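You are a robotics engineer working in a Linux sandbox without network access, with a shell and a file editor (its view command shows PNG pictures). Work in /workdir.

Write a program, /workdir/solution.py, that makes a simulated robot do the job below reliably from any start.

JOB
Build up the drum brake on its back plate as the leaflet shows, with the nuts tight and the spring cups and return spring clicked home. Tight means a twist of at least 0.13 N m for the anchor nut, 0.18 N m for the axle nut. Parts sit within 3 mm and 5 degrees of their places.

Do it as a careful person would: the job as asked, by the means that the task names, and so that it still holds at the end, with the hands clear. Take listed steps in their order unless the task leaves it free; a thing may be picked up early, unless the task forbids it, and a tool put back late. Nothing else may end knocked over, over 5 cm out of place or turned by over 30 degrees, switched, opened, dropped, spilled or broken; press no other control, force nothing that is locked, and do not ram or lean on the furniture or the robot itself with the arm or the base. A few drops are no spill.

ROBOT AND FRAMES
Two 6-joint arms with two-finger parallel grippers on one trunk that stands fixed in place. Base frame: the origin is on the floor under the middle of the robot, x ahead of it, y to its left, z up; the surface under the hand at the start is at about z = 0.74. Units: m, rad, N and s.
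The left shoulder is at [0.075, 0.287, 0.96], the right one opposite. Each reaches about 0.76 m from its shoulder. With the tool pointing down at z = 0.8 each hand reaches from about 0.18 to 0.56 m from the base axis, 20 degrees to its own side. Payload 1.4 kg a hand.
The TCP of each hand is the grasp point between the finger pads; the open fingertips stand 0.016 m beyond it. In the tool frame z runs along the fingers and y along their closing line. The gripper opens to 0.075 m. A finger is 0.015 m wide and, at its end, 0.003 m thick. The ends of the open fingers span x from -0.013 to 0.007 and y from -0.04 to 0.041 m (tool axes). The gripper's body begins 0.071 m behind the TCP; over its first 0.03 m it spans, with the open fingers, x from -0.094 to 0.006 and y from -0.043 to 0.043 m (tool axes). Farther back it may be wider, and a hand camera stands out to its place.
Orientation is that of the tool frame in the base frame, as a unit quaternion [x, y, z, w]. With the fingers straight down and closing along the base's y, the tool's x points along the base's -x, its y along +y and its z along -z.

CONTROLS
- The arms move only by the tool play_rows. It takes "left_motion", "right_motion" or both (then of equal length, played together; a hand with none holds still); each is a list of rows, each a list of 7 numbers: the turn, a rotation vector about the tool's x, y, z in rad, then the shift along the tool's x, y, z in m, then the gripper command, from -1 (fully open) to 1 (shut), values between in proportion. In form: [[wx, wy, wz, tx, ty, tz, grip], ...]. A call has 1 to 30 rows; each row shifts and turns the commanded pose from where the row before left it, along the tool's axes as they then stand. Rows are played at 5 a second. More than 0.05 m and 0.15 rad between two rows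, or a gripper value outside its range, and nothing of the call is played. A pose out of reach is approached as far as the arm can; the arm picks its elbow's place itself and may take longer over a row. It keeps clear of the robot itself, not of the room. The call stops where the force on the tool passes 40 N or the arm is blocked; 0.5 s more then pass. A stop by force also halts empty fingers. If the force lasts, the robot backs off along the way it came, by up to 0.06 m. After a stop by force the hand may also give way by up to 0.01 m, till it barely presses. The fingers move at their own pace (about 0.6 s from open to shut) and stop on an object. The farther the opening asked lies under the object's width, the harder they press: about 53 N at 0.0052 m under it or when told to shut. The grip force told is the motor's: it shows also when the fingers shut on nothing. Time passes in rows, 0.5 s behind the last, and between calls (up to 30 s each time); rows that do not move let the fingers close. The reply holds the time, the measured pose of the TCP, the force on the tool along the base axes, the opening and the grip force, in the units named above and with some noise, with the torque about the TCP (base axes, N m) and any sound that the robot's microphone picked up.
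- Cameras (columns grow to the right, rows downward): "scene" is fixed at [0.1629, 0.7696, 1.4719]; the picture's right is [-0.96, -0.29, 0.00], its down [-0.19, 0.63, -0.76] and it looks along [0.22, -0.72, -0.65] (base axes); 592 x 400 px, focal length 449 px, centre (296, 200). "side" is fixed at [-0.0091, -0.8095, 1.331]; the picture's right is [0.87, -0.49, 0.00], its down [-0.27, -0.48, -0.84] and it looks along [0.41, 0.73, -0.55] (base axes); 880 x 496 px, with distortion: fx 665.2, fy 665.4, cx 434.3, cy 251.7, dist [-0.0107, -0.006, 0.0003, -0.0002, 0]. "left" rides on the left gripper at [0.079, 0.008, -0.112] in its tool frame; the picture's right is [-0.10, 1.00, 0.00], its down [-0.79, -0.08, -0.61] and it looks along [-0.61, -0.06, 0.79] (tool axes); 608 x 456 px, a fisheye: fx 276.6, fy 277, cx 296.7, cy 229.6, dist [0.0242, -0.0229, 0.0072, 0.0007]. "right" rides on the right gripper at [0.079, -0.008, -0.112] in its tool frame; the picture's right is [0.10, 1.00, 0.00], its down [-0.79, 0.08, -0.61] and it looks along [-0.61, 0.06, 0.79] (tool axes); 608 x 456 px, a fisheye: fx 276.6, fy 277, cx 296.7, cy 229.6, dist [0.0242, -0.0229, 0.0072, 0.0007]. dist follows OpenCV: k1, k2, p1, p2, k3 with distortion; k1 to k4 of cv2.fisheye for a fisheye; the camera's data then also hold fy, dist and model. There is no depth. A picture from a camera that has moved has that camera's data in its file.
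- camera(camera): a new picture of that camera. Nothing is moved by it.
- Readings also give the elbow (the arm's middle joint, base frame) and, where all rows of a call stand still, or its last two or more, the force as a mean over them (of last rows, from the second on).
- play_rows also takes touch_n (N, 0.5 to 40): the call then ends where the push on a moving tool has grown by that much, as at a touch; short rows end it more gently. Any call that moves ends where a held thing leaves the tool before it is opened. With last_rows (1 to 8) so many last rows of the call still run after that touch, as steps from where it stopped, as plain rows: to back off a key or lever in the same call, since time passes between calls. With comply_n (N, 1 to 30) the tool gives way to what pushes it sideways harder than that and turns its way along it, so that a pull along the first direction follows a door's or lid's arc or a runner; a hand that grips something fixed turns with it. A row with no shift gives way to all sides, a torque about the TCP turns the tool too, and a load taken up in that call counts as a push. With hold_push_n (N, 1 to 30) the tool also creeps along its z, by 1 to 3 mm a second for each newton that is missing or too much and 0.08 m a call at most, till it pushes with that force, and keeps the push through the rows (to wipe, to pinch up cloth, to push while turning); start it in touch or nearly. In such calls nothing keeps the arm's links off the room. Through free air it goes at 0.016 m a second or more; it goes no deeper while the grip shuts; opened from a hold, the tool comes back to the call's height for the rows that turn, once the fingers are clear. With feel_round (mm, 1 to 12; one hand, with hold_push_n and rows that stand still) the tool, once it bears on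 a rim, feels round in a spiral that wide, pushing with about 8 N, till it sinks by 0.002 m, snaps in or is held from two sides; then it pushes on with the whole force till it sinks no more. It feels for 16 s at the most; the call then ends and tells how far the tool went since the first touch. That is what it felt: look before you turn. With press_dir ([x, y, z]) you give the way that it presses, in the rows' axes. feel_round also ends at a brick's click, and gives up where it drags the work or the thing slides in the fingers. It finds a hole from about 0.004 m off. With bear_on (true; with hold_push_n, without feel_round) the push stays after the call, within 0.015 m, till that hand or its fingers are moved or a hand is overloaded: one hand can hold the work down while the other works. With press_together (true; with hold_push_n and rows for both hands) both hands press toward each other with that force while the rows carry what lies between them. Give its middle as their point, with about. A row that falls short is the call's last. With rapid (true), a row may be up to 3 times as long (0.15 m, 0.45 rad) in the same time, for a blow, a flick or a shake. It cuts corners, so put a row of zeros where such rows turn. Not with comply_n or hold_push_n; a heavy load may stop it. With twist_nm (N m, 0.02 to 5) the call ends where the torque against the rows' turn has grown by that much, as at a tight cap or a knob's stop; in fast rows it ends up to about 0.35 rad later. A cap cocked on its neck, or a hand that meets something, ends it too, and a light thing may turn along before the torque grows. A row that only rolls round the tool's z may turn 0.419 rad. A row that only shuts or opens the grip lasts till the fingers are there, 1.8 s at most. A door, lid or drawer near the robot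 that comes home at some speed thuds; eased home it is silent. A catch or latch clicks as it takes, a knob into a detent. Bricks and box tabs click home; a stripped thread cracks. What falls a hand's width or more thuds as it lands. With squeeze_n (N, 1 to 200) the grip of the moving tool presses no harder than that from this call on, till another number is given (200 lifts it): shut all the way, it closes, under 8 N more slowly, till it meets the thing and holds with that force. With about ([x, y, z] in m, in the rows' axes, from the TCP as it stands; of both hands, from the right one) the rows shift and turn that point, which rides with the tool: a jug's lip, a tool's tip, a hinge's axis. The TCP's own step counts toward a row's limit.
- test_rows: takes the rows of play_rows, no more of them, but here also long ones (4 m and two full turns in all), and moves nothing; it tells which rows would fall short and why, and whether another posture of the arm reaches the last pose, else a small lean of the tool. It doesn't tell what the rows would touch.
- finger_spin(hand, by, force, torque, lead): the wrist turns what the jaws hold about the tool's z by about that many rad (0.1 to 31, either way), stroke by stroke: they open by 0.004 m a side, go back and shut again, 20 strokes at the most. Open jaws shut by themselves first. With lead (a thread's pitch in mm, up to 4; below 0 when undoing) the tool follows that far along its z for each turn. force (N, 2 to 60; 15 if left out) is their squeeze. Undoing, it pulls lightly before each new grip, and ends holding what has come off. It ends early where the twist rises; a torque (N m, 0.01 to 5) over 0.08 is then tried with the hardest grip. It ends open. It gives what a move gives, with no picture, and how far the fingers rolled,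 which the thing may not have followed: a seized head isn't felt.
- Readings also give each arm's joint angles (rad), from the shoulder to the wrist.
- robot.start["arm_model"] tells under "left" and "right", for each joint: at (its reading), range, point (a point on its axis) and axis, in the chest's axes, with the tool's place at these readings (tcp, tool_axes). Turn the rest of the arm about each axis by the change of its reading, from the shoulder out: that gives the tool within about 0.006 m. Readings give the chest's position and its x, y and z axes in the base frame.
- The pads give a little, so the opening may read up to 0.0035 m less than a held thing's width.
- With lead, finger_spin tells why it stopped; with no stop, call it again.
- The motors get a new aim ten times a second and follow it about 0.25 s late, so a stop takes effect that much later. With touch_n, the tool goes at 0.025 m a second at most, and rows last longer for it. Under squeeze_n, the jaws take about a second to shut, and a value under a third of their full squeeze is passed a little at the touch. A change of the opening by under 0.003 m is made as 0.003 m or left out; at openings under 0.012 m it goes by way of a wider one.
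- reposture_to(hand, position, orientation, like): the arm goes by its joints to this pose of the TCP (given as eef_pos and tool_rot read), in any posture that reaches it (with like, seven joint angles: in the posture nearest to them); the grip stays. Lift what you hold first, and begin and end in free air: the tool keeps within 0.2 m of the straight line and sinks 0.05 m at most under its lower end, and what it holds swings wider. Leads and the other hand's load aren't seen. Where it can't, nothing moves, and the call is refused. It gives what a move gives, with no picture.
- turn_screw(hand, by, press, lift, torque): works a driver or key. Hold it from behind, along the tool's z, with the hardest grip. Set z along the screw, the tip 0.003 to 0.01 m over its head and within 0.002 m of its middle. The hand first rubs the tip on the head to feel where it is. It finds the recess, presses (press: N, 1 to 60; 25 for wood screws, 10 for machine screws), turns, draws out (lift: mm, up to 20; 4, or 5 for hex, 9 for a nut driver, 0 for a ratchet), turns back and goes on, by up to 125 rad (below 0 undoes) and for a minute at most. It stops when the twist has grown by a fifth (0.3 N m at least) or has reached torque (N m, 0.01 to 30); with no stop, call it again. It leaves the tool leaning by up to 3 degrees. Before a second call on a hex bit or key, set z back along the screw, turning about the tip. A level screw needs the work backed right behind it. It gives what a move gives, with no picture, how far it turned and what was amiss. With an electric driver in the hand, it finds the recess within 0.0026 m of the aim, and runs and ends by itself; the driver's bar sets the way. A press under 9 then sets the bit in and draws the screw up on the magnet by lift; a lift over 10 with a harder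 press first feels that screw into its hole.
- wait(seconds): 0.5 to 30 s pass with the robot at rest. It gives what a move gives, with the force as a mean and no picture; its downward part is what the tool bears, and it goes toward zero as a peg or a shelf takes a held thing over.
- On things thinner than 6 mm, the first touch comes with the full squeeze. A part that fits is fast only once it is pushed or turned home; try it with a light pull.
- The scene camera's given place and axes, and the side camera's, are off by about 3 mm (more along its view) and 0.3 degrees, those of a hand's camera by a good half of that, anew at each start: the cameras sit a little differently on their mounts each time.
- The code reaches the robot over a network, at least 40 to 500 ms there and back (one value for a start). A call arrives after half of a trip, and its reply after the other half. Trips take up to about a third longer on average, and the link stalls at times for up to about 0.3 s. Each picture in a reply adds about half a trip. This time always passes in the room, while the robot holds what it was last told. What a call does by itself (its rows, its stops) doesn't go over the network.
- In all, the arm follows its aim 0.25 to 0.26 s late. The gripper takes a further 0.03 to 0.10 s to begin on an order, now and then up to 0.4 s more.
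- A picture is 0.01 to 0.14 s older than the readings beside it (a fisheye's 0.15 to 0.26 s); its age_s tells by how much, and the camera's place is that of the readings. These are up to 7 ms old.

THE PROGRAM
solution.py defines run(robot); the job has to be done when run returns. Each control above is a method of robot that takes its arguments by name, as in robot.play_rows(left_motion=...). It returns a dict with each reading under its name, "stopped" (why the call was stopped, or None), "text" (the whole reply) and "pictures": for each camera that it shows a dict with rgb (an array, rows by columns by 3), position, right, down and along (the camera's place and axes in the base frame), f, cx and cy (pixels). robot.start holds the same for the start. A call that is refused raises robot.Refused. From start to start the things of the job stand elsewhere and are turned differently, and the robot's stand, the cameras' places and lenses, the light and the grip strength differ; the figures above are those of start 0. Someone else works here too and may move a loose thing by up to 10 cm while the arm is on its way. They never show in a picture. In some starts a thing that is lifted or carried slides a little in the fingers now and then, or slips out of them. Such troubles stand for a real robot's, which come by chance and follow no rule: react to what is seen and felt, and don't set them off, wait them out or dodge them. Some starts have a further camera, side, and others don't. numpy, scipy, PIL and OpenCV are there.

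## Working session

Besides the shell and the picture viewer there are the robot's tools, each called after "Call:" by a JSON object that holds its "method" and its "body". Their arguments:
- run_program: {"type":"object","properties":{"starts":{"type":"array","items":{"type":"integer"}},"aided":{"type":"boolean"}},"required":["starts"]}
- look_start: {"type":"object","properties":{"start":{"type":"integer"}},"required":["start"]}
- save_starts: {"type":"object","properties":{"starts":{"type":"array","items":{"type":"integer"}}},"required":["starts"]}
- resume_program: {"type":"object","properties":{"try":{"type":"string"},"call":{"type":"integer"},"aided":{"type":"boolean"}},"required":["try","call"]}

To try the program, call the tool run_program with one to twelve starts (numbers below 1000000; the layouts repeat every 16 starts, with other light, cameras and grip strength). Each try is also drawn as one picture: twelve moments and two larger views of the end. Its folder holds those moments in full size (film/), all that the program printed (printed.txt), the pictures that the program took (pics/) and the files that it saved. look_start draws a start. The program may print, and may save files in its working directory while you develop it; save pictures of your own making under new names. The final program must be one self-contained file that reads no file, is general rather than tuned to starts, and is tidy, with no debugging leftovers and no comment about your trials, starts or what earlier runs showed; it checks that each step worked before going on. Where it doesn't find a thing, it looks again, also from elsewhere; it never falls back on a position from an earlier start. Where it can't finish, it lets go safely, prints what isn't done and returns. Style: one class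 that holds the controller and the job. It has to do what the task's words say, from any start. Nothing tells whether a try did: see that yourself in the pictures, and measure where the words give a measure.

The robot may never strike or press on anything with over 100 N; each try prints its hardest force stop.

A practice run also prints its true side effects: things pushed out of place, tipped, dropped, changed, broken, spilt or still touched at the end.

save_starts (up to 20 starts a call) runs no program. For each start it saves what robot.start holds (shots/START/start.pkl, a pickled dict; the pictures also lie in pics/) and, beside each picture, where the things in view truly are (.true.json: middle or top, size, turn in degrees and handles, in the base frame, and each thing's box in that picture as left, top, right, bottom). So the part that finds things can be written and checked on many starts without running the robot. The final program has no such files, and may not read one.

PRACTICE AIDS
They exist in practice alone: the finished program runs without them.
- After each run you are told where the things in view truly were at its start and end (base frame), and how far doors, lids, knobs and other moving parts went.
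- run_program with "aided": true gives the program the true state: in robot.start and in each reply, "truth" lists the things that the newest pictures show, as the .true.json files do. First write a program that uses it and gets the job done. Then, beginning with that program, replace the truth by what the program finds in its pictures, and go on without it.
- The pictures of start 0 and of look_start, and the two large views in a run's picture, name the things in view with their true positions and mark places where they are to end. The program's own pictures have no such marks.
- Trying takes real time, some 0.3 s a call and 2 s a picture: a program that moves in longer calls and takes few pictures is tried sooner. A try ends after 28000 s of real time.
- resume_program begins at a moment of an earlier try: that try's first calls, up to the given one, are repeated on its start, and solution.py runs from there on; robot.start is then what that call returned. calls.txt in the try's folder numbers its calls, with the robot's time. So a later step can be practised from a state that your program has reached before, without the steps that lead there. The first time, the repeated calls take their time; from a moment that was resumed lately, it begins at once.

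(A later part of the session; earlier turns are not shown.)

```bash
cd /workdir; cat src/05_class.py src/90_job.py src/87_cam.py
```

```text
# The arm: joint limits, the dead band that friction gives each joint, and the signs of the dither that beats it.
JOINT_LOW = np.array([-2.583, -1.535, 0.46, -1.535, 0.035, -2.059])
JOINT_HIGH = np.array([3.019, 2.059, 3.054, 1.535, 3.106, 2.059])
JOINT_MIDDLE = np.array([0.3, 0.7, 1.5, 1.0, 1.57, 0.0])
JOINT_HOME = np.array([0.0, 0.38, 1.58, 1.18, 1.35, 0.0])
PLAY = np.array([0.45, 1.5, 0.9, 0.8, 0.8, 0.8]) * DEG
DITHER = np.array([0.55, 1.7, -1.25, 0.85, 0.85, 0.9]) * DEG
STIFFNESS = np.array([80.0, 80.0, 80.0, 10.0, 10.0, 10.0])
SHOULDER = {name: np.array([0.06, -0.3 * SIDE[name], 0.96]) for name in HANDS}
# An arm's errors, their usual values and spreads: joint offsets, sag per rad and backlash; the arm's shift and tilt.
ERROR_UNITS = np.r_[np.full(18, DEG), MM, MM, MM, DEG, DEG]
ARM_MEAN = ERROR_UNITS * np.r_[np.zeros(6), 0, 0.3, -0.15, -0.4, -0.35, 0, -0.19, -0.11, -0.04, -0.06, -0.14, -0.11, -1, 0, 2, 0, -1]
ARM_SPREAD = ERROR_UNITS * np.r_[0.7, 0.8, 0.9, 5, 2.5, 4, 0.2, 0.5, 0.5, 0.4, 0.4, 0.2, np.full(6, 0.08), 2, 2, 2, 0.3, 0.6]
TRUNK = ((0.07, 0.12, 2.0), (0.168, 0.45, 0.862))
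WRIST_TO_TCP = np.array([0.044, 0.0, 0.1663])
FULL_OPENING = 0.075
CAMERA_MOUNT = {"left": (0.079, 0.008, -0.1118, -0.4964, -0.5470, 1.6018),
                "right": (0.079, -0.008, -0.1118, -0.5345, -0.4838, 1.4152)}

# A finger in the tool frame, in mm: along z, the span in x and the thickness; and its two outlines as the camera sees them.
FINGER = np.array([[16, -6, 5.5, 3], [10, -10, 6.5, 3.5], [0, -17, 7, 5], [-10, -24, 8, 6.5], [-30, -38, 9, 13],
                   [-45, -52, 10, 20], [-62, -90, 11, 28]])
FINGER_LINES = (((-0.5, -0.3, 16.4), (-7.5, 0, 13.9), (-13.5, -0.5, 4.9), (-33.5, -0.4, -25.1)),
                ((3.5, 4.7, 14.9), (6.5, 5, -0.1), (7.5, 5.6, -10.1), (8, 8.5, -20.1), (8.5, 12.2, -30.1), (9.5, 17.2, -45.1)))

# Hand stances: x, y toward the hand's own side, z, heading toward that side and tilt (degrees).
PARKED = (0.3, 0.4, 0.98, 15, 5)
DETOURS = ((0.36, 0.2, 1.0, -10, 5), (0.4, 0.05, 1.0, -30, 10), PARKED)
SURVEY = ((0.3, 0.44, 0.95, 10, 3), (0.3, 0.26, 0.95, -10, 3), (0.3, 0.07, 0.95, -25, 5), (0.43, 0.07, 0.95, -25, 18),
          (0.45, 0.25, 0.95, -20, 14), (0.45, 0.43, 0.95, 15, 16), (0.57, 0.41, 0.95, 5, 33), (0.57, 0.25, 0.95, -10, 32),
          (0.54, 0.08, 0.95, -20, 35))

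# The patches of the table that a hand looks over again: x from the plate, and y toward the hand's own side.
PATCHES = ((-0.13, 0.43), (0, 0.43), (0.13, 0.43), (0.13, 0.29), (0, 0.29), (-0.13, 0.29), (-0.13, 0.15), (0, 0.15), (0.13, 0.15),
           (0.05, 0.02), (-0.13, 0.02))

TABLE_GUESS = 0.74
PLATE_HEIGHT = 0.05
BOARD_HEIGHT = 0.012
WORK_AREA = (0.17, 0.85, -0.65, 0.65)
MAP_CELL = 0.002
BLOB_FLOOR = 0.15
ROAMING = 0.13

# Places on the plate, the left shoe and the left board, in mm.
SIDES = (1, -1)
ANCHOR_PIN = (-80, 24)
STEADY_PIN = (0, 88)
ROLLER_PIN = (81.9, 22.3)
SPRING_POST = (45.5, 71.8)
CAM_HOLE = (82, 0)
CAM_HEAD = np.array([(9.3, -21), (9.3, 7.9), (5.7, 16), (-1, 20.4)])
TABLE_EDGES = (-200, -410)
CAMSHAFT_HOLDER = (60.2, 15.3)
SPRING_BLOCKS = (-138.4, 0, 16)
COIL_RADIUS = 6.35
COIL_END = 42
RING_RISE = 4.2
RING_WIRE = 1.25
RAG_HEAP = ((0, 110), (25, 102), (50, 85), (75, 60))

# Each kind of part: how many, its colour, its order of symmetry about z (0: round), whether either end may be up,
# and the tilts (degrees, about its y) at which it lies still.
KINDS = {name: Record(count=count, colour=colour, order=order, reversible=reversible, rests=rests)
         for name, count, colour, order, reversible, rests in (
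             ("anchor bush", 2, "brass", 0, True, (0, 90)),
             ("cam bush", 1, "brass", 0, False, (0, 180, 74, 86)),
             ("left shoe", 1, "grey", 1, False, (0,)),
             ("right shoe", 1, "grey", 1, False, (0,)),
             ("camshaft", 1, "grey", 2, False, (0, 180, 86)),
             ("roller", 2, "grey", 0, True, (0, 90)),
             ("link", 1, "grey", 2, True, (0,)),
             ("anchor nut", 2, "grey", 6, True, (0, 90)),
             ("steady spring", 2, "blue", 0, True, (0, 90)),
             ("cup", 2, "grey", 0, False, (0, 180, 90)),
             ("return spring", 1, "red", 2, False, (0, 75, 180)),
             ("hub", 1, "grey", 0, False, (0,)),
             ("washer", 1, "grey", 0, True, (0,)),
             ("axle nut", 1, "brass", 6, True, (0, 90)))}
CLIPS = ("cup", "return spring")
ROUND_THE_CAM = ("camshaft", "roller", "return spring")
LARGE = ("left shoe", "right shoe", "hub", "return spring", "link", "camshaft")

# Where each kind can be pinched, in mm: the point, a direction, the width, and whether the fingers close along
# that direction or anywhere across it.
X, Y, Z = np.eye(3)
ALONG, ACROSS = True, False
FLATS = [(np.cos(angle), np.sin(angle), 0) for angle in np.arange(0, 180, 60) * DEG]
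WALL = [np.array([np.cos(angle), np.sin(angle), 0]) for angle in np.array([84, 90, 96]) * DEG]
PINCHES = {
    "anchor bush": [((0, 0, 10.5), Z, 17, ACROSS), ((0, 0, 9.5), Z, 19, ALONG)],
    "cam bush": [((0, 0, 18), Z, 28, ACROSS), ((0, 0, 5), Z, 18.4, ACROSS), ((0, 0, 10.5), Z, 21, ALONG)],
    "left shoe": [(110.75 * way + 27 * Z, way, 7.5, ALONG) for way in WALL],
    "right shoe": [(-110.75 * way + 27 * Z, way, 7.5, ALONG) for way in WALL],
    "camshaft": [((0, 0, 46), X, 18.6, ALONG), ((0, 0, 44), (0.09, 0.996, 0), 40.8, ALONG), ((0, 0, 15), Z, 13, ACROSS)],
    "roller": [((0, 0, 9), Z, 20.7, ACROSS), ((0, 0, 7), Z, 14, ALONG)],
    "link": [((0, y, z), X, 24, ALONG) for y, z in ((0, 5.5), (22, 3), (-22, 3))],
    "anchor nut": [((0, 0, 6), way, 16.8, ALONG) for way in FLATS] + [((0, 0, 4.9), Y, 19.4, ALONG), ((0, 0, 4.9), Z, 9.8, ALONG)],
    "steady spring": [((0, 0, 8), Z, 15.6, ACROSS)],
    "cup": [((0, 0, 5), Z, 18.8, ACROSS), ((0, 0, 4.6), Z, 9.2, ALONG)],
    "return spring": [((0, y, 0), Y, 12.8, ACROSS) for y in (0, 16, -16, 30, -30)],
    "hub": [((0, 0, 41), Z, 46.6, ACROSS)],
    "washer": [((0, 0, 3), Z, 36, ACROSS)],
    "axle nut": [((0, 0, 7.5), way, 24, ALONG) for way in FLATS] + [((0, 0, 6.5), Y, 27.7, ALONG), ((0, 0, 6.5), Z, 13, ALONG)]}
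CAM_PINCHES = [((0, 0, 45), way, 2 * np.abs(CAM_HEAD @ way[:2]).max(), ALONG)
               for way in [(np.sin(angle), np.cos(angle), 0) for angle in np.array([-30, -24, -14, 5, 31, 90]) * DEG]]
PAD = np.array([0, 0, 10.5 * MM])
TILTS = np.r_[np.arange(-40, 45, 5), 45, np.arange(47.5, 54, 1.25), 55, 57.5, 60] * DEG
# Where room is short, a pinch may be moved ahead and up by so many mm.
NUDGES = ((0, 0), (0, 2), (3, 0), (-3, 0), (0, 4), (3, 3), (-3, 3), (0, 6), (-3, 6), (0, 8), (-4, 8), (0, 12))
# A roller may also be pinched this much higher, which keeps the fingers over the cam's head.
HIGH_PINCH = 7
# How far back the hand may slant on its first way up from a pinch, as from under the plate's rim.
SLANTS = (0, 0.02, 0.04)
# The tries to get a part onto its pin: the steps by which the aim is moved ahead and aside, and whether the part leans.
TRIES = ((0, 0, True), (0, 0, True), (0, 0, False), (1, 0, True), (-1, 0, True), (0, 0, True), (0, 1, False), (0, -1, False))

# The nuts are run down in a light grip, which slips before the plate would turn, and are then tried with a set torque.
THREAD_PITCH = 1.5 * MM
THREAD_LENGTH = 9 * MM
SPANNER_PLAY = 14 * MM
SPANNER_SQUEEZE = 15
PROOF_TORQUE = {"anchor nut": 0.33, "axle nut": 0.4}
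CLICK_FORCES = (20, 24, 28)

EDGE_FLOOR = 2.5
GRAIN_FLOOR = 5.0
EDGE_NOISE = 0.7
# A colour's stain: the two channels whose ratio tells it from wood, where the stain begins, how soon it is full,
# and within how many mm of a part it counts as that part's.
STAINS = {"grey": (2, 0, 0.05, 0.33, 5), "blue": (2, 0, 0.3, 0.5, 5), "brass": (1, 2, 0.1, 0.35, 5), "red": (0, 1, 0.12, 0.3, 20)}
# How much a grey face stains, by the upward part of the ray that it mirrors.
SHEEN = ((-1, 0.25), (0.15, 1))


class BrakeBuilder:
    """Controller and job: sees the parts, plans the grips and builds up the brake."""

    def __init__(self, robot):
        self.robot = robot
        self.hands = [self.make_hand(name) for name in HANDS]
        self.snapped, self.cam_square = False, True
        self.take_reply(robot.start)
        self.shapes = self.make_shapes()
        self.plate = Record(kind="plate", shape=self.shapes["plate"], pose=self.frame((0.5, 0, TABLE_GUESS + PLATE_HEIGHT)))
        self.plate_guess = self.plate.pose[:3, 3].copy()
        self.surroundings = self.body("surroundings", self.plate.pose)
        self.site, self.spent, self.stops, self.done = None, [], 0, 0
        self.boards, self.loose, self.mounted, self.sightings = [], [], [], []


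    # ------------------------------------------------------------------ the job

    def place(self, kind, spot, levels, drops, lean=10, play=0, on=None, yaw=0, foot=(0, 0, 0), ways=()):
        """Where a part belongs, on the plate or on another part; lengths in mm, angles in degrees.

        It meets its pins at the levels over that place, and is let go between the two drops. Its foot is swept on
        with the lean, along any way or one of those given, and then has that much more play than a close fit."""
        base = next((part for part in self.mounted if part.kind == on), self.plate)
        return Record(kind=kind, pose=base.pose @ self.frame(np.multiply(spot, MM), (0, 0, yaw * DEG)), levels=np.multiply(levels, MM),
                      drops=np.arange(drops[0], drops[1] + 1, 2) * MM, lean=lean * DEG, play=play * MM, foot=np.multiply(foot, MM),
                      ways=list(ways))

    def places(self):
        """The places of the parts, in the leaflet's order."""
        shoes = dict(zip(SIDES, ("left shoe", "right shoe")))
        anchor, steady, roller = ({side: np.multiply(pin, (1, side)) for side in SIDES} for pin in (ANCHOR_PIN, STEADY_PIN, ROLLER_PIN))
        yield from (self.place("anchor bush", (*anchor[side], 0), [36], (0, 16)) for side in SIDES)
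        yield self.place("cam bush", (*CAM_HOLE, -12.6), [12.6], (0, 6), -8)
        yield from (self.place(shoes[side], (0, 0, 0), [25], (0, 0), 9, 2, foot=(*steady[side], 15), ways=[-side * Y]) for side in SIDES)
        yield self.place("camshaft", (*CAM_HOLE, -15.5), [24], (0, 12), -9, 2, yaw=90)
        yield from (self.place("roller", (*roller[side], 19), [12.5], (0, 8), 10, 4, shoes[side]) for side in SIDES)
        yield self.place("link", (ANCHOR_PIN[0], 0, 19), [17], (0, 10), 10, 1, ways=[X, -X])
        yield from (self.place("anchor nut", (*anchor[side], 24), [12], (7, 7)) for side in SIDES)
        yield from (self.place("steady spring", (*steady[side], 19), [21], (0, 10), 6, 5) for side in SIDES)
        yield from (self.place("cup", (*steady[side], 33.5), [6.5], (0, 0), 0) for side in SIDES)
        yield self.place("return spring", (SPRING_POST[0], 0, 19 + RING_WIRE - RING_RISE), [9.5], (0, 0), 8, 4, ways=[X, -X])
        yield self.place("hub", (0, 0, 26), [70, 48], (0, 4), 6, 5)
        yield self.place("washer", (0, 0, 78), [18], (0, 8), 10, 1)
        yield self.place("axle nut", (0, 0, 82.2), [13.8], (8, 8))

    def sight_placed(self, views, place):
        """The part as views show it at its place, or caught higher up on its pin."""
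        tilt, yaw = 0.02 if place.kind in ("left shoe", "right shoe", "link") else 0.005, 0.06 if KINDS[place.kind].order else 0
        fits, others = [], self.obstacles()
        for rise, snapping in [(0, True)] + [(rise, False) for rise in np.arange(0, place.levels[0] + 1e-6, 4 * MM)]:
            fit = self.body(place.kind, self.frame(UP * rise) @ place.pose)
            if snapping:
                self.snap(fit, views[-1], 2 * MM + place.play, (X, Y, 0.1 * Z))
            self.refine(fit, views, 0.8 * MM + place.play / 4, 1.5 * MM, tilt, yaw, (3, 2, 1.2, 0.8), others)
            fits.append((fit.score - 0.04 * snapping - 0.06 * (rise > 0 and "nut" not in place.kind), fit))
        part = max(fits, key=lambda entry: entry[0])[1]
        gap = self.twist(self.inverse(place.pose) @ part.pose)
        self.note("check", part.kind, np.array([f[0] for f in fits]), gap[:3] / MM, gap[3:] / DEG)  #dev
        return part

    def sits(self, part, place):
        """Whether a part is seen in its place; a nut, whether it is on its pin; a clip, whether it was heard to snap home."""
        if place.kind in CLIPS:
            return self.snapped
        gap = self.twist(self.inverse(place.pose) @ part.pose)
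        highest = place.levels[0] if "nut" in place.kind else 3 * MM
        turned = np.linalg.norm(gap[3:] * [1, 1, KINDS[place.kind].order == 1])
        return part.score > 0.12 and np.linalg.norm(gap[:2]) < 3 * MM + place.play and -3.5 * MM < gap[2] < highest and turned < 3.5 * DEG

    def check(self, hand, place):
        """Looks at a place, in doubt from two more sides; gives the part as it is seen there."""
        self.tag = "check " + place.kind  #dev
        views = [self.locate(hand)]
        part = self.sight_placed(views, place)
        if not self.sits(part, place):
            self.open_to(hand, 0.0)
            for side in SIDES:
                if self.approach(hand, self.body(place.kind, place.pose), side):
                    views.append(self.locate(hand))
            part = self.sight_placed(views, place)
        self.tr(self.middle(self.body(place.kind, place.pose)))  #dev
        return part

    def bring(self, place):
        """Gets the part for a place into a hand, in a grip from which it can be mounted; gives that hand."""
        shunned = []
        for _ in range(10):
            part = self.fetch(place, shunned)
            if part is None:
                return None
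            pick, stage = self.best_plan(part, place)
            self.note("plan", part.kind, pick and (pick.hand.name, round(float(pick.strain), 2), round(self.tilt(pick.pose) / DEG)), stage is not None)  #dev
            doubts = [other for other in self.loose if not other.seen and np.linalg.norm(self.middle(other) - self.middle(part)) < 0.1]
            if pick is None and doubts:
                self.inspect(min(doubts, key=lambda other: other.score))
            elif pick is None:
                shunned.append(part)
            elif self.take(part, pick):
                if stage is None:
                    return pick.hand
                self.set_down(pick.hand, stage)
        return None

    def bed_in(self, hand, place):
        """Stirs a shoe until its eye has dropped over the bush, centres a steady spring, and eases the push off any part but a clip."""
        if place.kind == "steady spring":
            self.centre(hand, place)
        for _ in range(3 if "shoe" in place.kind else 0):
            if self.holding(hand):
                self.stir(hand, place, 0.0)
            if not self.holding(hand) or self.offset(hand, place)[2] < 2.5 * MM:
                break
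        if place.kind not in CLIPS:
            self.relax(hand)

    def secure(self, part, place):
        """Tightens a nut that sits on its pin, and lists a part that sits as mounted; tells whether it is."""
        if "nut" in place.kind and not self.screw(part, place):
            return False
        self.mounted.append(part if "shoe" in place.kind or "nut" in place.kind else self.body(place.kind, place.pose))
        return True

    def mount(self, place):
        """Gets a part onto its place and fastens it, anew where that fails; tells whether it sits there."""
        self.site, self.spent = place, []
        for _ in range(6):
            hand = self.bring(place)
            if hand is None:
                return False
            on = self.put_on(hand, place)
            self.note("PUT", on)  #dev
            if on:
                self.bed_in(hand, place)
            elif self.holding(hand):
                self.put_aside(hand)
                continue
            left = self.body(place.kind, place.pose) if self.holding(hand) else self.loose.pop()
            self.let_go(hand)
            if np.linalg.norm((self.middle(left) - self.carry(place.pose, left.shape.centre))[:2]) < 0.03:
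                part = self.check(hand, place)
                if not self.sits(part, place):
                    left = part if part.score > 0.2 and part.kind != "return spring" else left
                elif self.secure(part, place):
                    return True
                elif part.misses < 4:
                    return False
            self.note("NOT SEATED")  #dev
            self.list_loose(left)
            left.seen = left.score > 0.2
        return False

    def build(self):
        """Mounts the parts in their order, as far as that succeeds."""
        views = self.get_bearings()
        self.find_boards(views, self.edge_maps(views))
        self.take_stock(views, LARGE)
        del views
        for place in self.places():
            if not self.mount(place):
                return
            if place.kind in ROUND_THE_CAM:
                self.cam_square = self.square_cam()
            self.done += 1

    def clear_hands(self):
        """Sets down whatever is still held, and takes both hands away from the work."""
        for hand in self.hands:
            if self.holding(hand):
                self.put_aside(hand)
        for hand in sorted(self.hands, key=lambda hand: self.tool_pose(hand)[2, 3]):
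            self.park(hand)

    def work_through(self):
        """Does the job, leaves the hands clear and says what isn't done."""
        for stage in (self.build, self.clear_hands):
            try:
                stage()
            except self.robot.Refused as refusal:
                print("A move was refused:", refusal)
                self.take_reply(self.reply, self.hands)
        undone = [place.kind for place in self.places()][self.done:] + ["camshaft set square"] * (not self.cam_square)
        print("Not done: " + ", ".join(undone) if undone else "The brake is built up.")

    # ------------------------------------------------------------------ keeping the camshaft square

    def sight_cam(self, cam, views):
        """Fits the mounted camshaft's turn to views; gives by how much it stands askew, or None where they don't show it."""
        fits = [self.body(cam.kind, cam.pose @ self.frame(turn=UP * turn * DEG)) for turn in range(-50, 51, 10) if views]
        for fit, reaches in product(fits, ((3, 2), (1.2, 0.8))):
            self.refine(fit, views, 0.6 * MM, 0.6 * MM, 0, 0.15, reaches, self.obstacles(cam))
        fit = max(fits, key=lambda fit: fit.score, default=None)
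        self.last_fit = fit  #dev
        if fit is None or fit.score < 0.18:
            return None
        cam.pose = self.frame(cam.pose[:3, 3], fit.pose[:3, :3])
        self.note("cam", fit.score, fit.amount, (self.heading(cam.pose) - self.heading(self.plate.pose)) / DEG % 180 - 90, (fit.pose - cam.pose)[:3, 3] / MM)  #dev
        return (self.heading(cam.pose) - self.heading(self.plate.pose)) % np.pi - np.pi / 2

    def turn_cam(self, cam, askew):
        """Grips the camshaft lightly by its head and turns it back, as far as there is room and reach for that."""
        axis, others, options = self.frame(cam.pose[:3, 3]), self.obstacles(cam), []
        turns = axis @ self.frames(np.zeros(3), self.spin(2, -askew * np.linspace(0, 1, 9))) @ self.inverse(axis)
        for pick in [pick for pick in self.picks(cam, NUDGES, CAM_PINCHES) if not pick.back][:40]:
            strains = self.strain(pick.hand, turns @ pick.pose, pick.opening, others)
            options.append((pick.strain + np.minimum(strains, 6).mean(), pick, turns[np.isfinite(np.cumsum(strains))]))
        if options:
            _, pick, turns = min(options, key=lambda option: option[0])
            hand = pick.hand
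            self.note("turn cam", hand.name, pick.strain, pick.width / MM, self.tilt(pick.pose) / DEG, len(turns))  #dev
            self.hover(pick)
            self.locate(hand)
            self.settle(hand, pick.pose, 1.6 * MM, self.led(hand, self.line(hand, pick.pose)))
            if self.shut(hand, pick.width, SPANNER_SQUEEZE):
                rows = self.aim_for(hand, self.solve(hand, turns @ self.tool_pose(hand)))
                self.work(hand, np.vstack([np.repeat(rows, 2, 0), np.tile(rows[-1], (8, 1))]), 1.1)
                self.relax(hand)
                cam.pose = turns[-1] @ cam.pose
            self.let_go(hand)

    def square_cam(self):
        """Looks whether the camshaft stands square, and turns it back where it has been nudged; tells whether it does now."""
        cam, self.spent = next(part for part in self.mounted if part.kind == "camshaft"), []
        self.tag = "square cam"  #dev
        for tries_left in range(5, -1, -1):
            hand = self.nearer_hand(cam)
            self.park(self.other(hand))
            self.open_to(hand, FULL_OPENING)
            askew = self.sight_cam(cam, [self.locate(hand) for side in SIDES if self.approach(hand, cam, side)])
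            self.tr(self.middle(cam), 0.01)  #dev
            if askew is None or abs(askew) < (2.8 if tries_left > 2 else 3.5) * DEG or not tries_left:
                return askew is not None and abs(askew) < 5 * DEG
            self.turn_cam(cam, askew)
```

```bash
cd /workdir; cat src/70_plan.py src/65_stock.py
```

```text
    # ------------------------------------------------------------------ planning grips

    def strain(self, hand, poses, opening, bodies, load=None):
        """How near each tool pose comes to the joints' limits and to other things; infinite where it can't be taken."""
        joints = self.solve(hand, poses)
        slack = (self.slack(hand, joints) - 0.04) / 0.25
        strain, reached = np.full(len(poses), np.inf), slack > 0
        if reached.any():
            room, fingers = self.gaps(hand, joints[reached], opening, bodies, load, 0.014, alone=True)
            shares = np.array([slack[reached], room[:, fingers].min(1) / 0.005, (room[:, ~fingers].min(1) - 0.0015) / 0.01])
            lean = self.tilt(poses[reached])
            total = (np.maximum(1 - shares, 0) ** 2).sum(0) + 0.5 * (lean - 10 * DEG) ** 2 + 0.04 * joints[reached, 5] ** 2
            total += 2 * poses[reached, 2, 1] ** 2
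            strain[reached] = np.where(shares.min(0) > 0, total, np.inf)
        return strain

    def pinch_poses(self, part, point, direction, width, along):
        """The tool poses that pinch a part at a point, closing nearly level, at every tilt."""
        point, direction = self.carry(part.pose, np.multiply(point, MM)), part.pose[:3, :3] @ direction
        if along:
            closings = [direction] if abs(direction[2]) < 0.3 else []
        elif abs(direction[2]) > 0.99:
            closings = self.spin(2, np.arange(0, np.pi, 15 * DEG))[:, :, 0]
        else:
            level = np.cross(direction, UP) / np.linalg.norm(direction[:2])
            leans = np.arange(-36, 37, 12) * DEG if part.kind == "return spring" else [0]
            closings = [level * np.cos(lean) + np.cross(direction, level) * np.sin(lean) for lean in leans]
        turns = [np.zeros((0, 3, 3))]
        for closing in (*closings, *np.negative(closings)):
            down = (closing * closing[2] - UP) / np.linalg.norm(closing[:2])
            turns.append(np.c_[np.cross(closing, down), closing, down] @ self.spin(1, -TILTS))
        turns = np.concatenate(turns)
        poses = self.frames(point - turns @ PAD, turns)
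        floor = self.floor_under(point[None], [self.plate, *self.boards])[0]
        poses[:, 2, 3] += np.clip(floor + 1.5 * MM - self.tip_height(poses), 0, 5 * MM)
        fingers = self.finger_balls((width + 3) * MM)
        centres = fingers[:, :3] @ np.swapaxes(turns, 1, 2) + poses[:, None, :3, 3]
        return poses[(self.distance([part], centres, 0.015) - fingers[:, 3]).min(1, initial=1) > 0]

    def tip_height(self, poses):
        """How high the lowest point of the fingers is."""
        tips = self.finger_balls(0)[:20]
        return (poses[:, 2, :3] @ tips[:, :3].T - tips[:, 3]).min(1) + poses[:, 2, 3]

    @staticmethod
    def lifted(poses, up, back=0.0):
        """The tool poses moved up, and back against their heading."""
        moved = poses.copy()
        moved[..., :3, 3] += UP * up + np.cross(UP, poses[..., :3, 1]) * back
        return moved

    def can_rise(self, hand, poses, opening, bodies, back=0.0):
        """Whether the hand has the reach and the room to go up from each pose: straight, or at first slanting back."""
        free = np.ones(len(poses), bool)
        for up, share in ((0.013, 0.5), (0.026, 1), (0.05, 1), (0.075, 1)) if back else ((0.03, 0),):
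            joints = self.solve(hand, self.lifted(poses, up, back * share))
            free &= self.slack(hand, joints) > 0.02
            if free.any():
                free[free] = self.gaps(hand, joints[free], opening, bodies, limit=0.005, alone=True)[0].min(1) > MM
        return free

    def pinch_strains(self, hand, poses, width, bodies, slants):
        """For each pose, the least strain with which the fingers close on a width, and the opening and slant that go with it."""
        spares, shut = np.array([18, 12, 7]) * MM, self.strain(hand, poses, width, bodies)
        backs, strains = np.full(len(poses), np.inf), np.full((3, len(poses)), np.inf)
        for back in slants:
            unsure = np.flatnonzero(np.isfinite(shut) & np.isinf(backs))
            backs[unsure[self.can_rise(hand, poses[unsure], width + spares[-1], bodies, back)]] = back
        free = np.isfinite(backs)
        for row, spare, toll in zip(strains, spares, (0, 0.25, 0.8)):
            row[free] = np.maximum(shut[free], self.strain(hand, poses[free], width + spare, bodies)) + toll + 30 * backs[free]
        return strains.min(0), width + spares[strains.argmin(0)], backs

    def headroom(self, part, point, flat):
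        """How high the fingertips may stay and still grip a part: under its top, or under the axis of one that could roll out."""
        if part.kind == "return spring" or abs(part.pose[2, 2]) < 0.7 and not flat:
            return self.carry(part.pose, np.multiply(point, MM))[2] - 3.5 * MM
        return self.carry(part.pose, part.shape.balls[:, :3])[:, 2].max() - 4 * MM

    def staleness(self, poses):
        """How much harder each tool pose counts for being like one that has been tried for this place already."""
        return sum(np.exp(-(((poses - pose) * [1, 1, 1, 15]) ** 2).sum((-2, -1)) / 0.3) for pose in self.spent)

    def picks(self, part, nudges=NUDGES[:1], pinches=None):
        """The ways in which either hand can take a part, the easiest first."""
        picks, others, points = [], self.obstacles(part), self.carry(part.pose, part.shape.balls[:, :3])
        slants = SLANTS[1:] if self.floor_under(points, [self.plate]).max() > points[:, 2].max() else SLANTS
        for (point, direction, width, along), hand in product(pinches or PINCHES[part.kind], self.hands):
            plain, best = self.pinch_poses(part, point, direction, width, along), {}
            room = np.maximum(self.headroom(part, point, along and direction[2]) - self.tip_height(plain), 0.1 * MM) / MM
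            for ahead, up in (*nudges, *[(0, HIGH_PINCH)] * (part.kind == "roller")):
                if up == HIGH_PINCH:
                    picks, best = picks + list(best.values()), {}
                tolls = (ahead / 6) ** 2 + 0.05 * up + 1.2 * (up / room) ** 2
                worth = [k for k in np.flatnonzero(up <= room) if k not in best or best[k].strain > tolls[k] + 0.9]
                poses = plain[worth]
                poses[:, :3, 3] += (np.cross(poses[:, :3, 1], UP) * ahead + UP * up) * MM
                for k, pose, strain, opening, back in zip(worth, poses, *self.pinch_strains(hand, poses, width * MM, others, slants)):
                    if strain + tolls[k] < (best[k].strain if k in best else np.inf):
                        best[k] = Record(hand=hand, pose=pose, grip=self.inverse(pose) @ part.pose, width=width * MM,
                                         opening=opening, back=back, strain=strain + tolls[k])
            picks += best.values()
        for pick in picks:
            pick.strain += self.staleness(pick.pose)
        return sorted(picks, key=lambda pick: pick.strain)

    def likenesses(self, kind):
        """The moves of a part onto itself."""
        traits = KINDS[kind]
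        order = 24 if traits.order in (0, 6) else traits.order
        moves = self.frames(np.zeros(3), self.spin(2, np.arange(order) * 2 * np.pi / order))
        flip = self.frame(2 * self.shapes[kind].centre[2] * UP, (np.pi, 0, 0))
        return np.concatenate([moves, moves @ flip]) if traits.reversible else moves

    def best_mount(self, hand, grip, width, place, bodies):
        """The easiest way to bring a held part to its place: strain, the part's pose, and the height at which to let go."""
        seats = place.pose @ self.likenesses(place.kind)
        poses = seats @ self.inverse(grip)
        usable = self.slack(hand, self.solve(hand, self.frame(UP * (place.levels[0] + 0.012)) @ poses)) > 0.02
        best = np.inf, None, 0.0
        for drop in place.drops if usable.any() else ():
            toll = 3.2 * ((drop - place.drops[0]) / place.levels[-1]) ** 2
            if toll < best[0]:
                strains = self.strain(hand, self.frame(UP * drop) @ poses[usable], width + 4 * MM, bodies) + toll
                strains += self.staleness(poses[usable])
                best = min(best, (strains.min(), seats[usable][strains.argmin()], drop), key=lambda entry: entry[0])
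        strain, seat, drop = best
        holder, seated = Record(**{**vars(hand), "grip": grip, "width": width}), Record(**{**vars(place), "pose": seat})
        cramped = seat is not None and place.lean and not self.sweeps(holder, seated, place.levels[0])
        return strain + 1.5 * bool(cramped), seat, drop

    def direct_pick(self, part, picks, place, least):
        """The pick from which a part goes straight to its place with the least strain, if there is one under that."""
        best, tried, bodies = None, {}, self.obstacles(part)
        for pick in picks:
            if pick.strain < least:
                alike = pick.grip[:3, 2] if KINDS[part.kind].order in (0, 6) else pick.grip[:3, :3].ravel()
                key = (pick.hand.name, pick.width, *np.round(alike, 2), *np.round(pick.grip[:3, 3], 3))
                if key not in tried:
                    tried[key] = self.best_mount(pick.hand, pick.grip, pick.width, place, bodies)[0]
                if pick.strain + tried[key] < least:
                    best, least = pick, pick.strain + tried[key]
        self.least = least  #dev
        return best

    def berths(self, part, turn, bodies):
        """The poses, of a part so turned and then at any yaw, in which it has room and level ground to itself."""
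        x, y = np.meshgrid(np.arange(-0.15, 0.141, 0.02), np.arange(-0.38, 0.381, 0.02))
        spots = self.carry(self.plate.pose, np.c_[x.ravel(), y.ravel(), np.zeros(x.size)])
        spots[:, 2] = self.floor_under(spots, [self.plate, *self.boards])
        spots = spots[(spots[:, 0] > 0.285) & (spots[:, 2] < self.plate.pose[2, 3] - 0.02)]
        spots = spots[self.distance(bodies, spots + UP * 11 * MM) > 9 * MM]
        laid = self.laid(part.kind, turn, np.zeros(2), 0)
        outline = self.carry(laid.pose, laid.shape.balls[::len(laid.shape.balls) // 40, :3]) * [1, 1, 0]
        if "shoe" not in part.kind:
            outline = np.vstack([outline, np.c_[self.arc(22)[::9] * MM, np.zeros(13)]])
        moves = self.frames(spots[:, None], self.spin(2, np.arange(0, 360, 15) * DEG)).reshape(-1, 4, 4)
        points = outline @ np.swapaxes(moves[:, :3, :3], 1, 2) + moves[:, None, :3, 3]
        level = np.abs(self.floor_under(points, [self.plate, *self.boards]) - points[..., 2]).max(1) < 2 * MM
        roomy = self.distance(bodies, points[level] + UP * 11 * MM, 0.01).min(1, initial=1) > 9 * MM
        return moves[level][roomy] @ laid.pose

    def resting(self, kind, turn):
        """The tilt into which a part drops from a turn on level ground, and the angle that it drops through."""
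        traits = KINDS[kind]
        tilt = np.arccos(np.clip(abs(turn[2, 2]) if traits.reversible else turn[2, 2], -1, 1)) / DEG
        rest = min(traits.rests, key=lambda rest: abs(rest - tilt))
        askew = np.arcsin(min(abs(turn[2, 1]), 1)) / DEG if traits.order in (1, 2) else 0
        return rest, max(abs(rest - tilt) * (3 if kind == "camshaft" and rest == 0 else 1), askew)

    def set_downs(self, part, picks, place):
        """Ways to pick a part and put it down nearer upright, or handier for mounting; the most promising first."""
        bodies, options, order = self.obstacles(part), {}, KINDS[part.kind].order
        for pick in picks:
            for tilt in TILTS if abs(pick.pose[2, 1]) < 0.1 else ():
                rest, fall = self.resting(part.kind, self.tool_turn(0, tilt) @ pick.grip[:3, :3])
                cost = pick.strain + (fall / 12) ** 2 + max(abs(tilt - 5 * DEG) / DEG - 35, 0) / 8
                if fall < 24:
                    options.setdefault((rest, pick.hand.name), []).append((cost, pick, tilt))
        nearest = self.nearer_hand(place)
        for (rest, _), entries in sorted(options.items(), key=lambda item: item[0][0] + min(entry[0] for entry in item[1])):
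            for _, pick, tilt in sorted(entries, key=lambda entry: entry[0])[:3]:
                seats = self.berths(part, self.tool_turn(0, tilt) @ pick.grip[:3, :3], bodies)
                poses = seats @ self.inverse(pick.grip)
                strains = self.strain(pick.hand, self.frame(UP * 2 * MM) @ poses, pick.width + 10 * MM, bodies)
                free = np.flatnonzero(np.isfinite(strains))
                strains[free[~self.can_rise(pick.hand, poses[free], pick.width + 10 * MM, bodies)]] = np.inf
                strains += np.abs(np.linalg.norm(poses[:, :2, 3] - nearest.shoulder[:2], axis=1) - 0.36) * 6
                if order in (1, 2) and rest == 0:
                    strains -= 0.5 * np.cos(order * (self.heading(seats) - self.heading(place.pose)))
                for _ in range(3):
                    if np.isfinite(strains).any():
                        index = strains.argmin()
                        yield pick, seats[index], self.settled(self.body(part.kind, seats[index]), rest)
                        strains[np.abs((poses - poses[index]) * [1, 1, 1, 6]).max((1, 2)) < 0.4] = np.inf
                        strains[np.abs(seats[:, 2, 3] - seats[index, 2, 3]) < BOARD_HEIGHT / 2] += 2

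    def settled(self, part, rest):
        """A part after it has dropped into a rest tilt."""
        axis = part.pose[:3, 2] * (np.sign(part.pose[2, 2] + 1e-9) if KINDS[part.kind].reversible else 1)
        hinge = np.cross(UP, axis) / (np.linalg.norm(axis[:2]) + 1e-9)
        turn = self.frame(turn=hinge * (rest * DEG - np.arccos(np.clip(axis[2], -1, 1))))[:3, :3] @ part.pose[:3, :3]
        return self.laid(part.kind, turn, self.middle(part), self.lowest(part))

    def hangings(self, part, picks):
        """Ways to lay the return spring across its two blocks, where it rolls upright by itself."""
        hung = self.body(part.kind, self.boards[0].pose @ self.frame(np.add(SPRING_BLOCKS, (0, 0, RING_WIRE - RING_RISE)) * MM))
        rolls = np.arange(-120, 121, 10) * DEG
        rises = (RING_RISE * (1 - np.cos(rolls) + np.abs(np.sin(rolls)))) * MM
        seats = hung.pose @ self.frames(np.c_[-RING_RISE * MM * np.sin(rolls), 0 * rolls, rises], self.spin(1, rolls))
        seats = np.concatenate([seats, seats @ self.frame(turn=(0, 0, np.pi))])
        options = []
        for pick in picks[:60]:
            strains = self.strain(pick.hand, seats @ self.inverse(pick.grip), pick.width + 10 * MM, self.obstacles(part))
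            strains += pick.strain + np.tile(rolls, 2) ** 2
            options.append((strains.min(), pick, seats[strains.argmin()]))
        for strain, pick, seat in sorted(options, key=lambda option: option[0])[:1]:
            if np.isfinite(strain):
                yield pick, seat, hung

    def plan(self, part, picks, place, detours, bearable):
        """The first pick on a way to mount a part, and where to put it down in between (None: nowhere)."""
        pick = self.direct_pick(part, picks, place, bearable)
        if pick or not detours:
            return pick, None
        moves = self.set_downs(part, picks, place)
        if part.kind == "return spring":
            moves = chain(self.hangings(part, picks), (move for move in moves if move[2].pose[2, 2] < 0.9))
        loose = self.loose
        for pick, seat, result in islice(moves, 12 // detours):
            self.loose = [body for body in loose if body is not part]
            onward = self.plan(result, self.picks(result), place, detours - 1, bearable - 0.6)[0]
            self.loose = loose
            if onward:
                return pick, seat
        return None, None

    def best_plan(self, part, place):
        """A plan for a part that is easy on the arm, or else any that there is."""
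        picks = self.picks(part, NUDGES)
        plans = (self.plan(part, picks, place, *terms) for terms in ((1, 2.6), (1, np.inf), (2, np.inf)))
        return next((plan for plan in plans if plan[0]), (None, None))

    # ------------------------------------------------------------------ keeping stock

    def lacking(self):
        """The kinds of which not all are mounted yet."""
        return [kind for kind, traits in KINDS.items() if sum(part.kind == kind for part in self.mounted) < traits.count]

    def take_stock(self, views, kinds, near=None):
        """Adds to the loose parts what the views show besides them: large parts of the kinds, and any small ones."""
        kinds = [kind for kind in LARGE if kind in kinds and not any(part.kind == kind and part.seen for part in self.loose)]
        maps, count = self.edge_maps(views) if kinds else None, 32 if near is None else 8
        self.add_large([fit for kind in kinds for fit in (
            self.find_return_spring(views) if kind == "return spring" else self.find_large(kind, views, maps))])
        self.add_small(views, self.blobs(views, near)[:count])
        if "camshaft" in kinds and not any(part.kind == "camshaft" and part.score > 0.2 for part in self.loose):
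            self.add_large(self.find_standing("camshaft", views, self.blobs(views, near, shade=-1)[:count]))
        self.forget_fields(views)
        for part in self.loose:  #dev
            if not part.seen and (near is None or np.linalg.norm(self.middle(part) - near) < ROAMING): self.note("stock", part.kind, self.middle(part), np.arccos(min(1, part.pose[2, 2])) / DEG, {k: round(float(v), 2) for k, v in part.odds.items()})  #dev

    def add_large(self, fits):
        """Adds the best good fit of each kind to the loose parts."""
        added = set()
        for fit in sorted(fits, key=lambda fit: -fit.score):
            if fit.score > 0.2 and fit.kind not in added and not any(self.overlap(fit, part) for part in self.loose):
                fit.odds = {fit.kind: fit.score}
                self.loose.append(fit)
                added.add(fit.kind)

    def overlap(self, body, other):
        """Whether two fits claim the same room."""
        points = self.carry(body.pose, body.shape.balls[::3, :3])
        return np.mean(self.distance([other], points) < 3 * MM) > 0.35

    def add_small(self, views, blobs):
        """Adds what lies at each blob to the loose parts, with the odds of its being each kind."""
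        for _, spot in blobs:
            rivals = self.find_small(views, spot, self.small_kinds()) if self.distance(self.loose, spot[None])[0] > 5 * MM else []
            for rival in rivals:
                rival.score -= np.clip(abs(self.lowest(rival) - self.lowest(self.grounded(rival))) / MM - 5, 0, 10) * 0.02
            if rivals:
                best = max(rivals, key=lambda rival: rival.score)
                best.odds = {rival.kind: rival.score for rival in sorted(rivals, key=lambda rival: rival.score)}
                if best.score > 0.08 and not any(self.overlap(best, part) for part in self.loose):
                    self.loose.append(best)
            if sum(view.fields is not None for view in views) > 8:
                self.forget_fields(views)

    def approach(self, hand, body, side):
        """Brings the hand's camera close to a body, from one side of the line from the shoulder; tells whether it could."""
        point, size = self.middle(body), np.linalg.norm(body.shape.high - body.shape.low)
        turns, tilts, backs, depths = (grid.ravel() for grid in np.meshgrid(
            np.arange(-10, 61, 10) * DEG, np.arange(0, 46, 5) * DEG, (0.02, 0.04), np.array([0.04, 0.06, 0.09]) + 0.25 * size))
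        axes = self.tool_turn(np.arctan2(*(point - hand.shoulder)[1::-1]) + side * turns, tilts)
        poses = self.frames(point - np.einsum("nij,nj->ni", axes, np.c_[backs, 0 * backs, depths]), axes)
        eyes, bodies = poses[:, :3] @ hand.mount[:, 3], self.obstacles()
        costs = sum(self.strain(hand, self.frame(-UP * sag) @ poses, hand.opening, [*bodies, body]) for sag in (0, 0.012))
        costs += np.linalg.norm(eyes - point, axis=1) * 12 + np.abs(turns - 40 * DEG)
        points = self.carry(body.pose, body.shape.balls[::9, :3]) + UP * 3 * MM
        usable = np.argsort(costs)[:min(np.isfinite(costs).sum(), 150)]
        for index in usable:
            costs[index] += 4 * self.hidden(self.obstacles(body), points, eyes[index]).mean()
        if len(usable):
            self.travel(hand, poses[min(usable, key=costs.__getitem__)], exact=False)
        return len(usable) > 0

    def inspect(self, part):
        """Takes a close look at a listed part from two sides, and lists instead what is there."""
        hand = self.nearer_hand(part)
        self.park(self.other(hand))
        self.tag = "inspect " + part.kind  #dev
        self.open_to(hand, FULL_OPENING)
        return self.examine(part, [self.look(hand) for side in SIDES if self.approach(hand, part, side)])

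    def examine(self, part, views):
        """Replaces a listed part by what close views show at its place, and looks round there if it has gone."""
        point = self.middle(part)
        self.loose = [other for other in self.loose if other is not part and (
            other.seen or other.kind in LARGE or np.linalg.norm(self.middle(other) - point) > 0.02)]
        if not views:
            return []
        rivals = self.large_rivals(part, views) if part.kind in LARGE else []
        if part.kind == "camshaft" or not any(rival.score > 0.25 for rival in rivals):
            near = [(np.linalg.norm(spot - point) * 10 - odd, spot) for odd, spot in self.blobs(views, point, 0.035)]
            rivals += self.small_rivals(views, min(near, key=lambda entry: entry[0], default=(0, point))[1])
        rivals.sort(key=lambda rival: -rival.score)
        found = [rival for rival in rivals[:1] if rival.score > 0.22]
        for other in found:
            other.seen, other.odds = True, {other.kind: 1.0}
            other.rivals = " ".join("%s/%.0f:%.2f" % (r.kind, np.arccos(np.clip(r.pose[2, 2], -1, 1)) / DEG, r.score) for r in rivals[1:4])  #dev
            self.note("inspected", other.kind, self.middle(other), np.arccos(min(1, other.pose[2, 2])) / DEG, other.score, other.rivals)  #dev
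        self.loose += found
        if part.odds.get(part.kind, 0) > 0.3 and not any(other.kind in part.odds for other in found):
            self.take_stock(views, [part.kind], point)
        self.forget_fields(views)
        return found

    def grounded(self, body):
        """The body, set down on what is under it; flat parts may lie on the boards' stands."""
        points, flat = self.middle(body)[None], body.kind in ("link", "washer")
        if flat or "shoe" in body.kind:
            points = self.carry(body.pose, body.shape.balls[::3, :3]) * 0.85 + points * 0.15
        floor = np.percentile(self.floor_under(points, [self.plate, *self.boards, *self.mounted], 0.01 * flat), 88)
        return self.body(body.kind, self.frame(UP * (floor - self.lowest(body))) @ body.pose)

    def fit_apart(self, body, views, tilt, rise=1.3 * MM, leeway=3.5 * MM):
        """A body fitted to each view by itself, at the mean of the fits; it scores less where they disagree."""
        fits, others = [], self.obstacles()
        for view in views:
            fits.append(self.home_in(fits[-1] if fits else body, view, leeway + 4 * MM, rise, tilt, others))
        middles, weights = np.array([self.middle(fit) for fit in fits]), [max(fit.score, 0.05) ** 2 for fit in fits]
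        turn = Rotation.from_matrix([fit.pose[:3, :3] for fit in fits]).mean(weights).as_matrix()
        mean = self.body(body.kind, self.frame(np.average(middles, 0, weights) - turn @ body.shape.centre, turn))
        mean.score = np.mean([fit.score for fit in fits]) - 20 * max(np.linalg.norm(np.ptp(middles, axis=0)) - leeway, 0)
        mean.fits = fits  #dev
        return mean

    def large_rivals(self, part, views):
        """Close fits of a large part and of what it may have been mistaken for, lying level or as it was seen."""
        if part.kind == "return spring":
            return self.find_return_spring(views)
        trials, rivals = [part], []
        if "shoe" in part.kind:
            trials.append(self.body("left shoe" if part.kind == "right shoe" else "right shoe", part.pose @ self.frame(turn=(0, 0, np.pi))))
        for trial in trials:
            level = self.grounded(self.settled(trial, self.resting(trial.kind, trial.pose[:3, :3])[0]))
            rivals += [self.fit_apart(level, views, 0), self.fit_apart(trial, views, 0.05, 3 * MM)]
            rivals[-1].score -= 0.05
        return rivals

    def small_rivals(self, views, spot, tried=()):
        """Close fits of the small parts of the colours seen at a spot, at rest or else leaning on something."""
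        colours = {self.colour_near(view, spot) for view in views}.difference(tried)
        kinds = [kind for kind in self.small_kinds() if KINDS[kind].colour in colours]
        rivals = []
        for by_stain, tilts, enough in ((True, None, 1), (False, None, 0.3), (True, (25, 55, 125, 155), 0.48)):
            if not any(rival.score > enough for rival in rivals):
                for order in (views, views[::-1])[:len(views)]:
                    for guess in self.guesses(order[0], spot, kinds, by_stain, tilts):
                        rivals.append(self.fit_apart(guess, order, 0.25, 3 * MM) if tilts else self.fit_apart(guess, order, 0))
                        rivals[-1].score -= 0.06 * bool(tilts)
        if rivals and not tried:
            rivals += self.small_rivals(views, self.middle(max(rivals, key=lambda rival: rival.score)), colours)
        return rivals

    def small_kinds(self):
        return [kind for kind in self.lacking() if kind not in LARGE or kind == "camshaft"]

    def promise(self, part, place):
        """How likely a listed part is to be one for a place, and how handy; any unsure small part of its colour may be."""
        alike = not part.seen and KINDS[part.kind].colour == KINDS[place.kind].colour and {part.kind, place.kind} <= {*self.small_kinds()}
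        odds = part.odds.get(place.kind, part.score - 0.4 if alike and part.score > 0.25 else -np.inf)
        return (odds + 0.2 * (part.kind == place.kind) + 0.1 * abs(part.pose[2, 2]) * (1 + (odds > 0.25))
                - 0.3 * np.linalg.norm(self.middle(part) - place.pose[:3, 3]))

    def fetch(self, place, shunned):
        """Finds a loose part for a place and makes sure of it from close by; looks over the table again if need be."""
        for patience, side in ((6, 1), (5, -1), (8, 0)):
            for _ in range(patience):
                likely = [part for part in self.loose if self.promise(part, place) > -1 and not any(part is other for other in shunned)]
                if not likely:
                    break
                part = max(likely, key=lambda part: self.promise(part, place))
                for found in [part] if part.seen else self.inspect(part):
                    if found.kind == place.kind:
                        return found
            if side:
                views = self.resurvey(side)
                self.loose = [part for part in self.loose if part.seen and (side > 0 and part.score > 0.35 or any(part is other for other in shunned))]
                self.take_stock(views, self.lacking())
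        return None

    def resurvey(self, side):
        """New pictures of the table, from lower down and from one side."""
        self.tag = "resurvey"  #dev
        views = []
        for hand in self.hands:
            self.park(self.other(hand))
            self.open_to(hand, 0.0)
            for x, out in PATCHES:
                patch = self.body("patch", self.plate.pose @ self.frame((x, -hand.side * out, 0)))
                views += [self.look(hand)] if self.approach(hand, patch, side) else []
        self.anchor(views)
        return views
```

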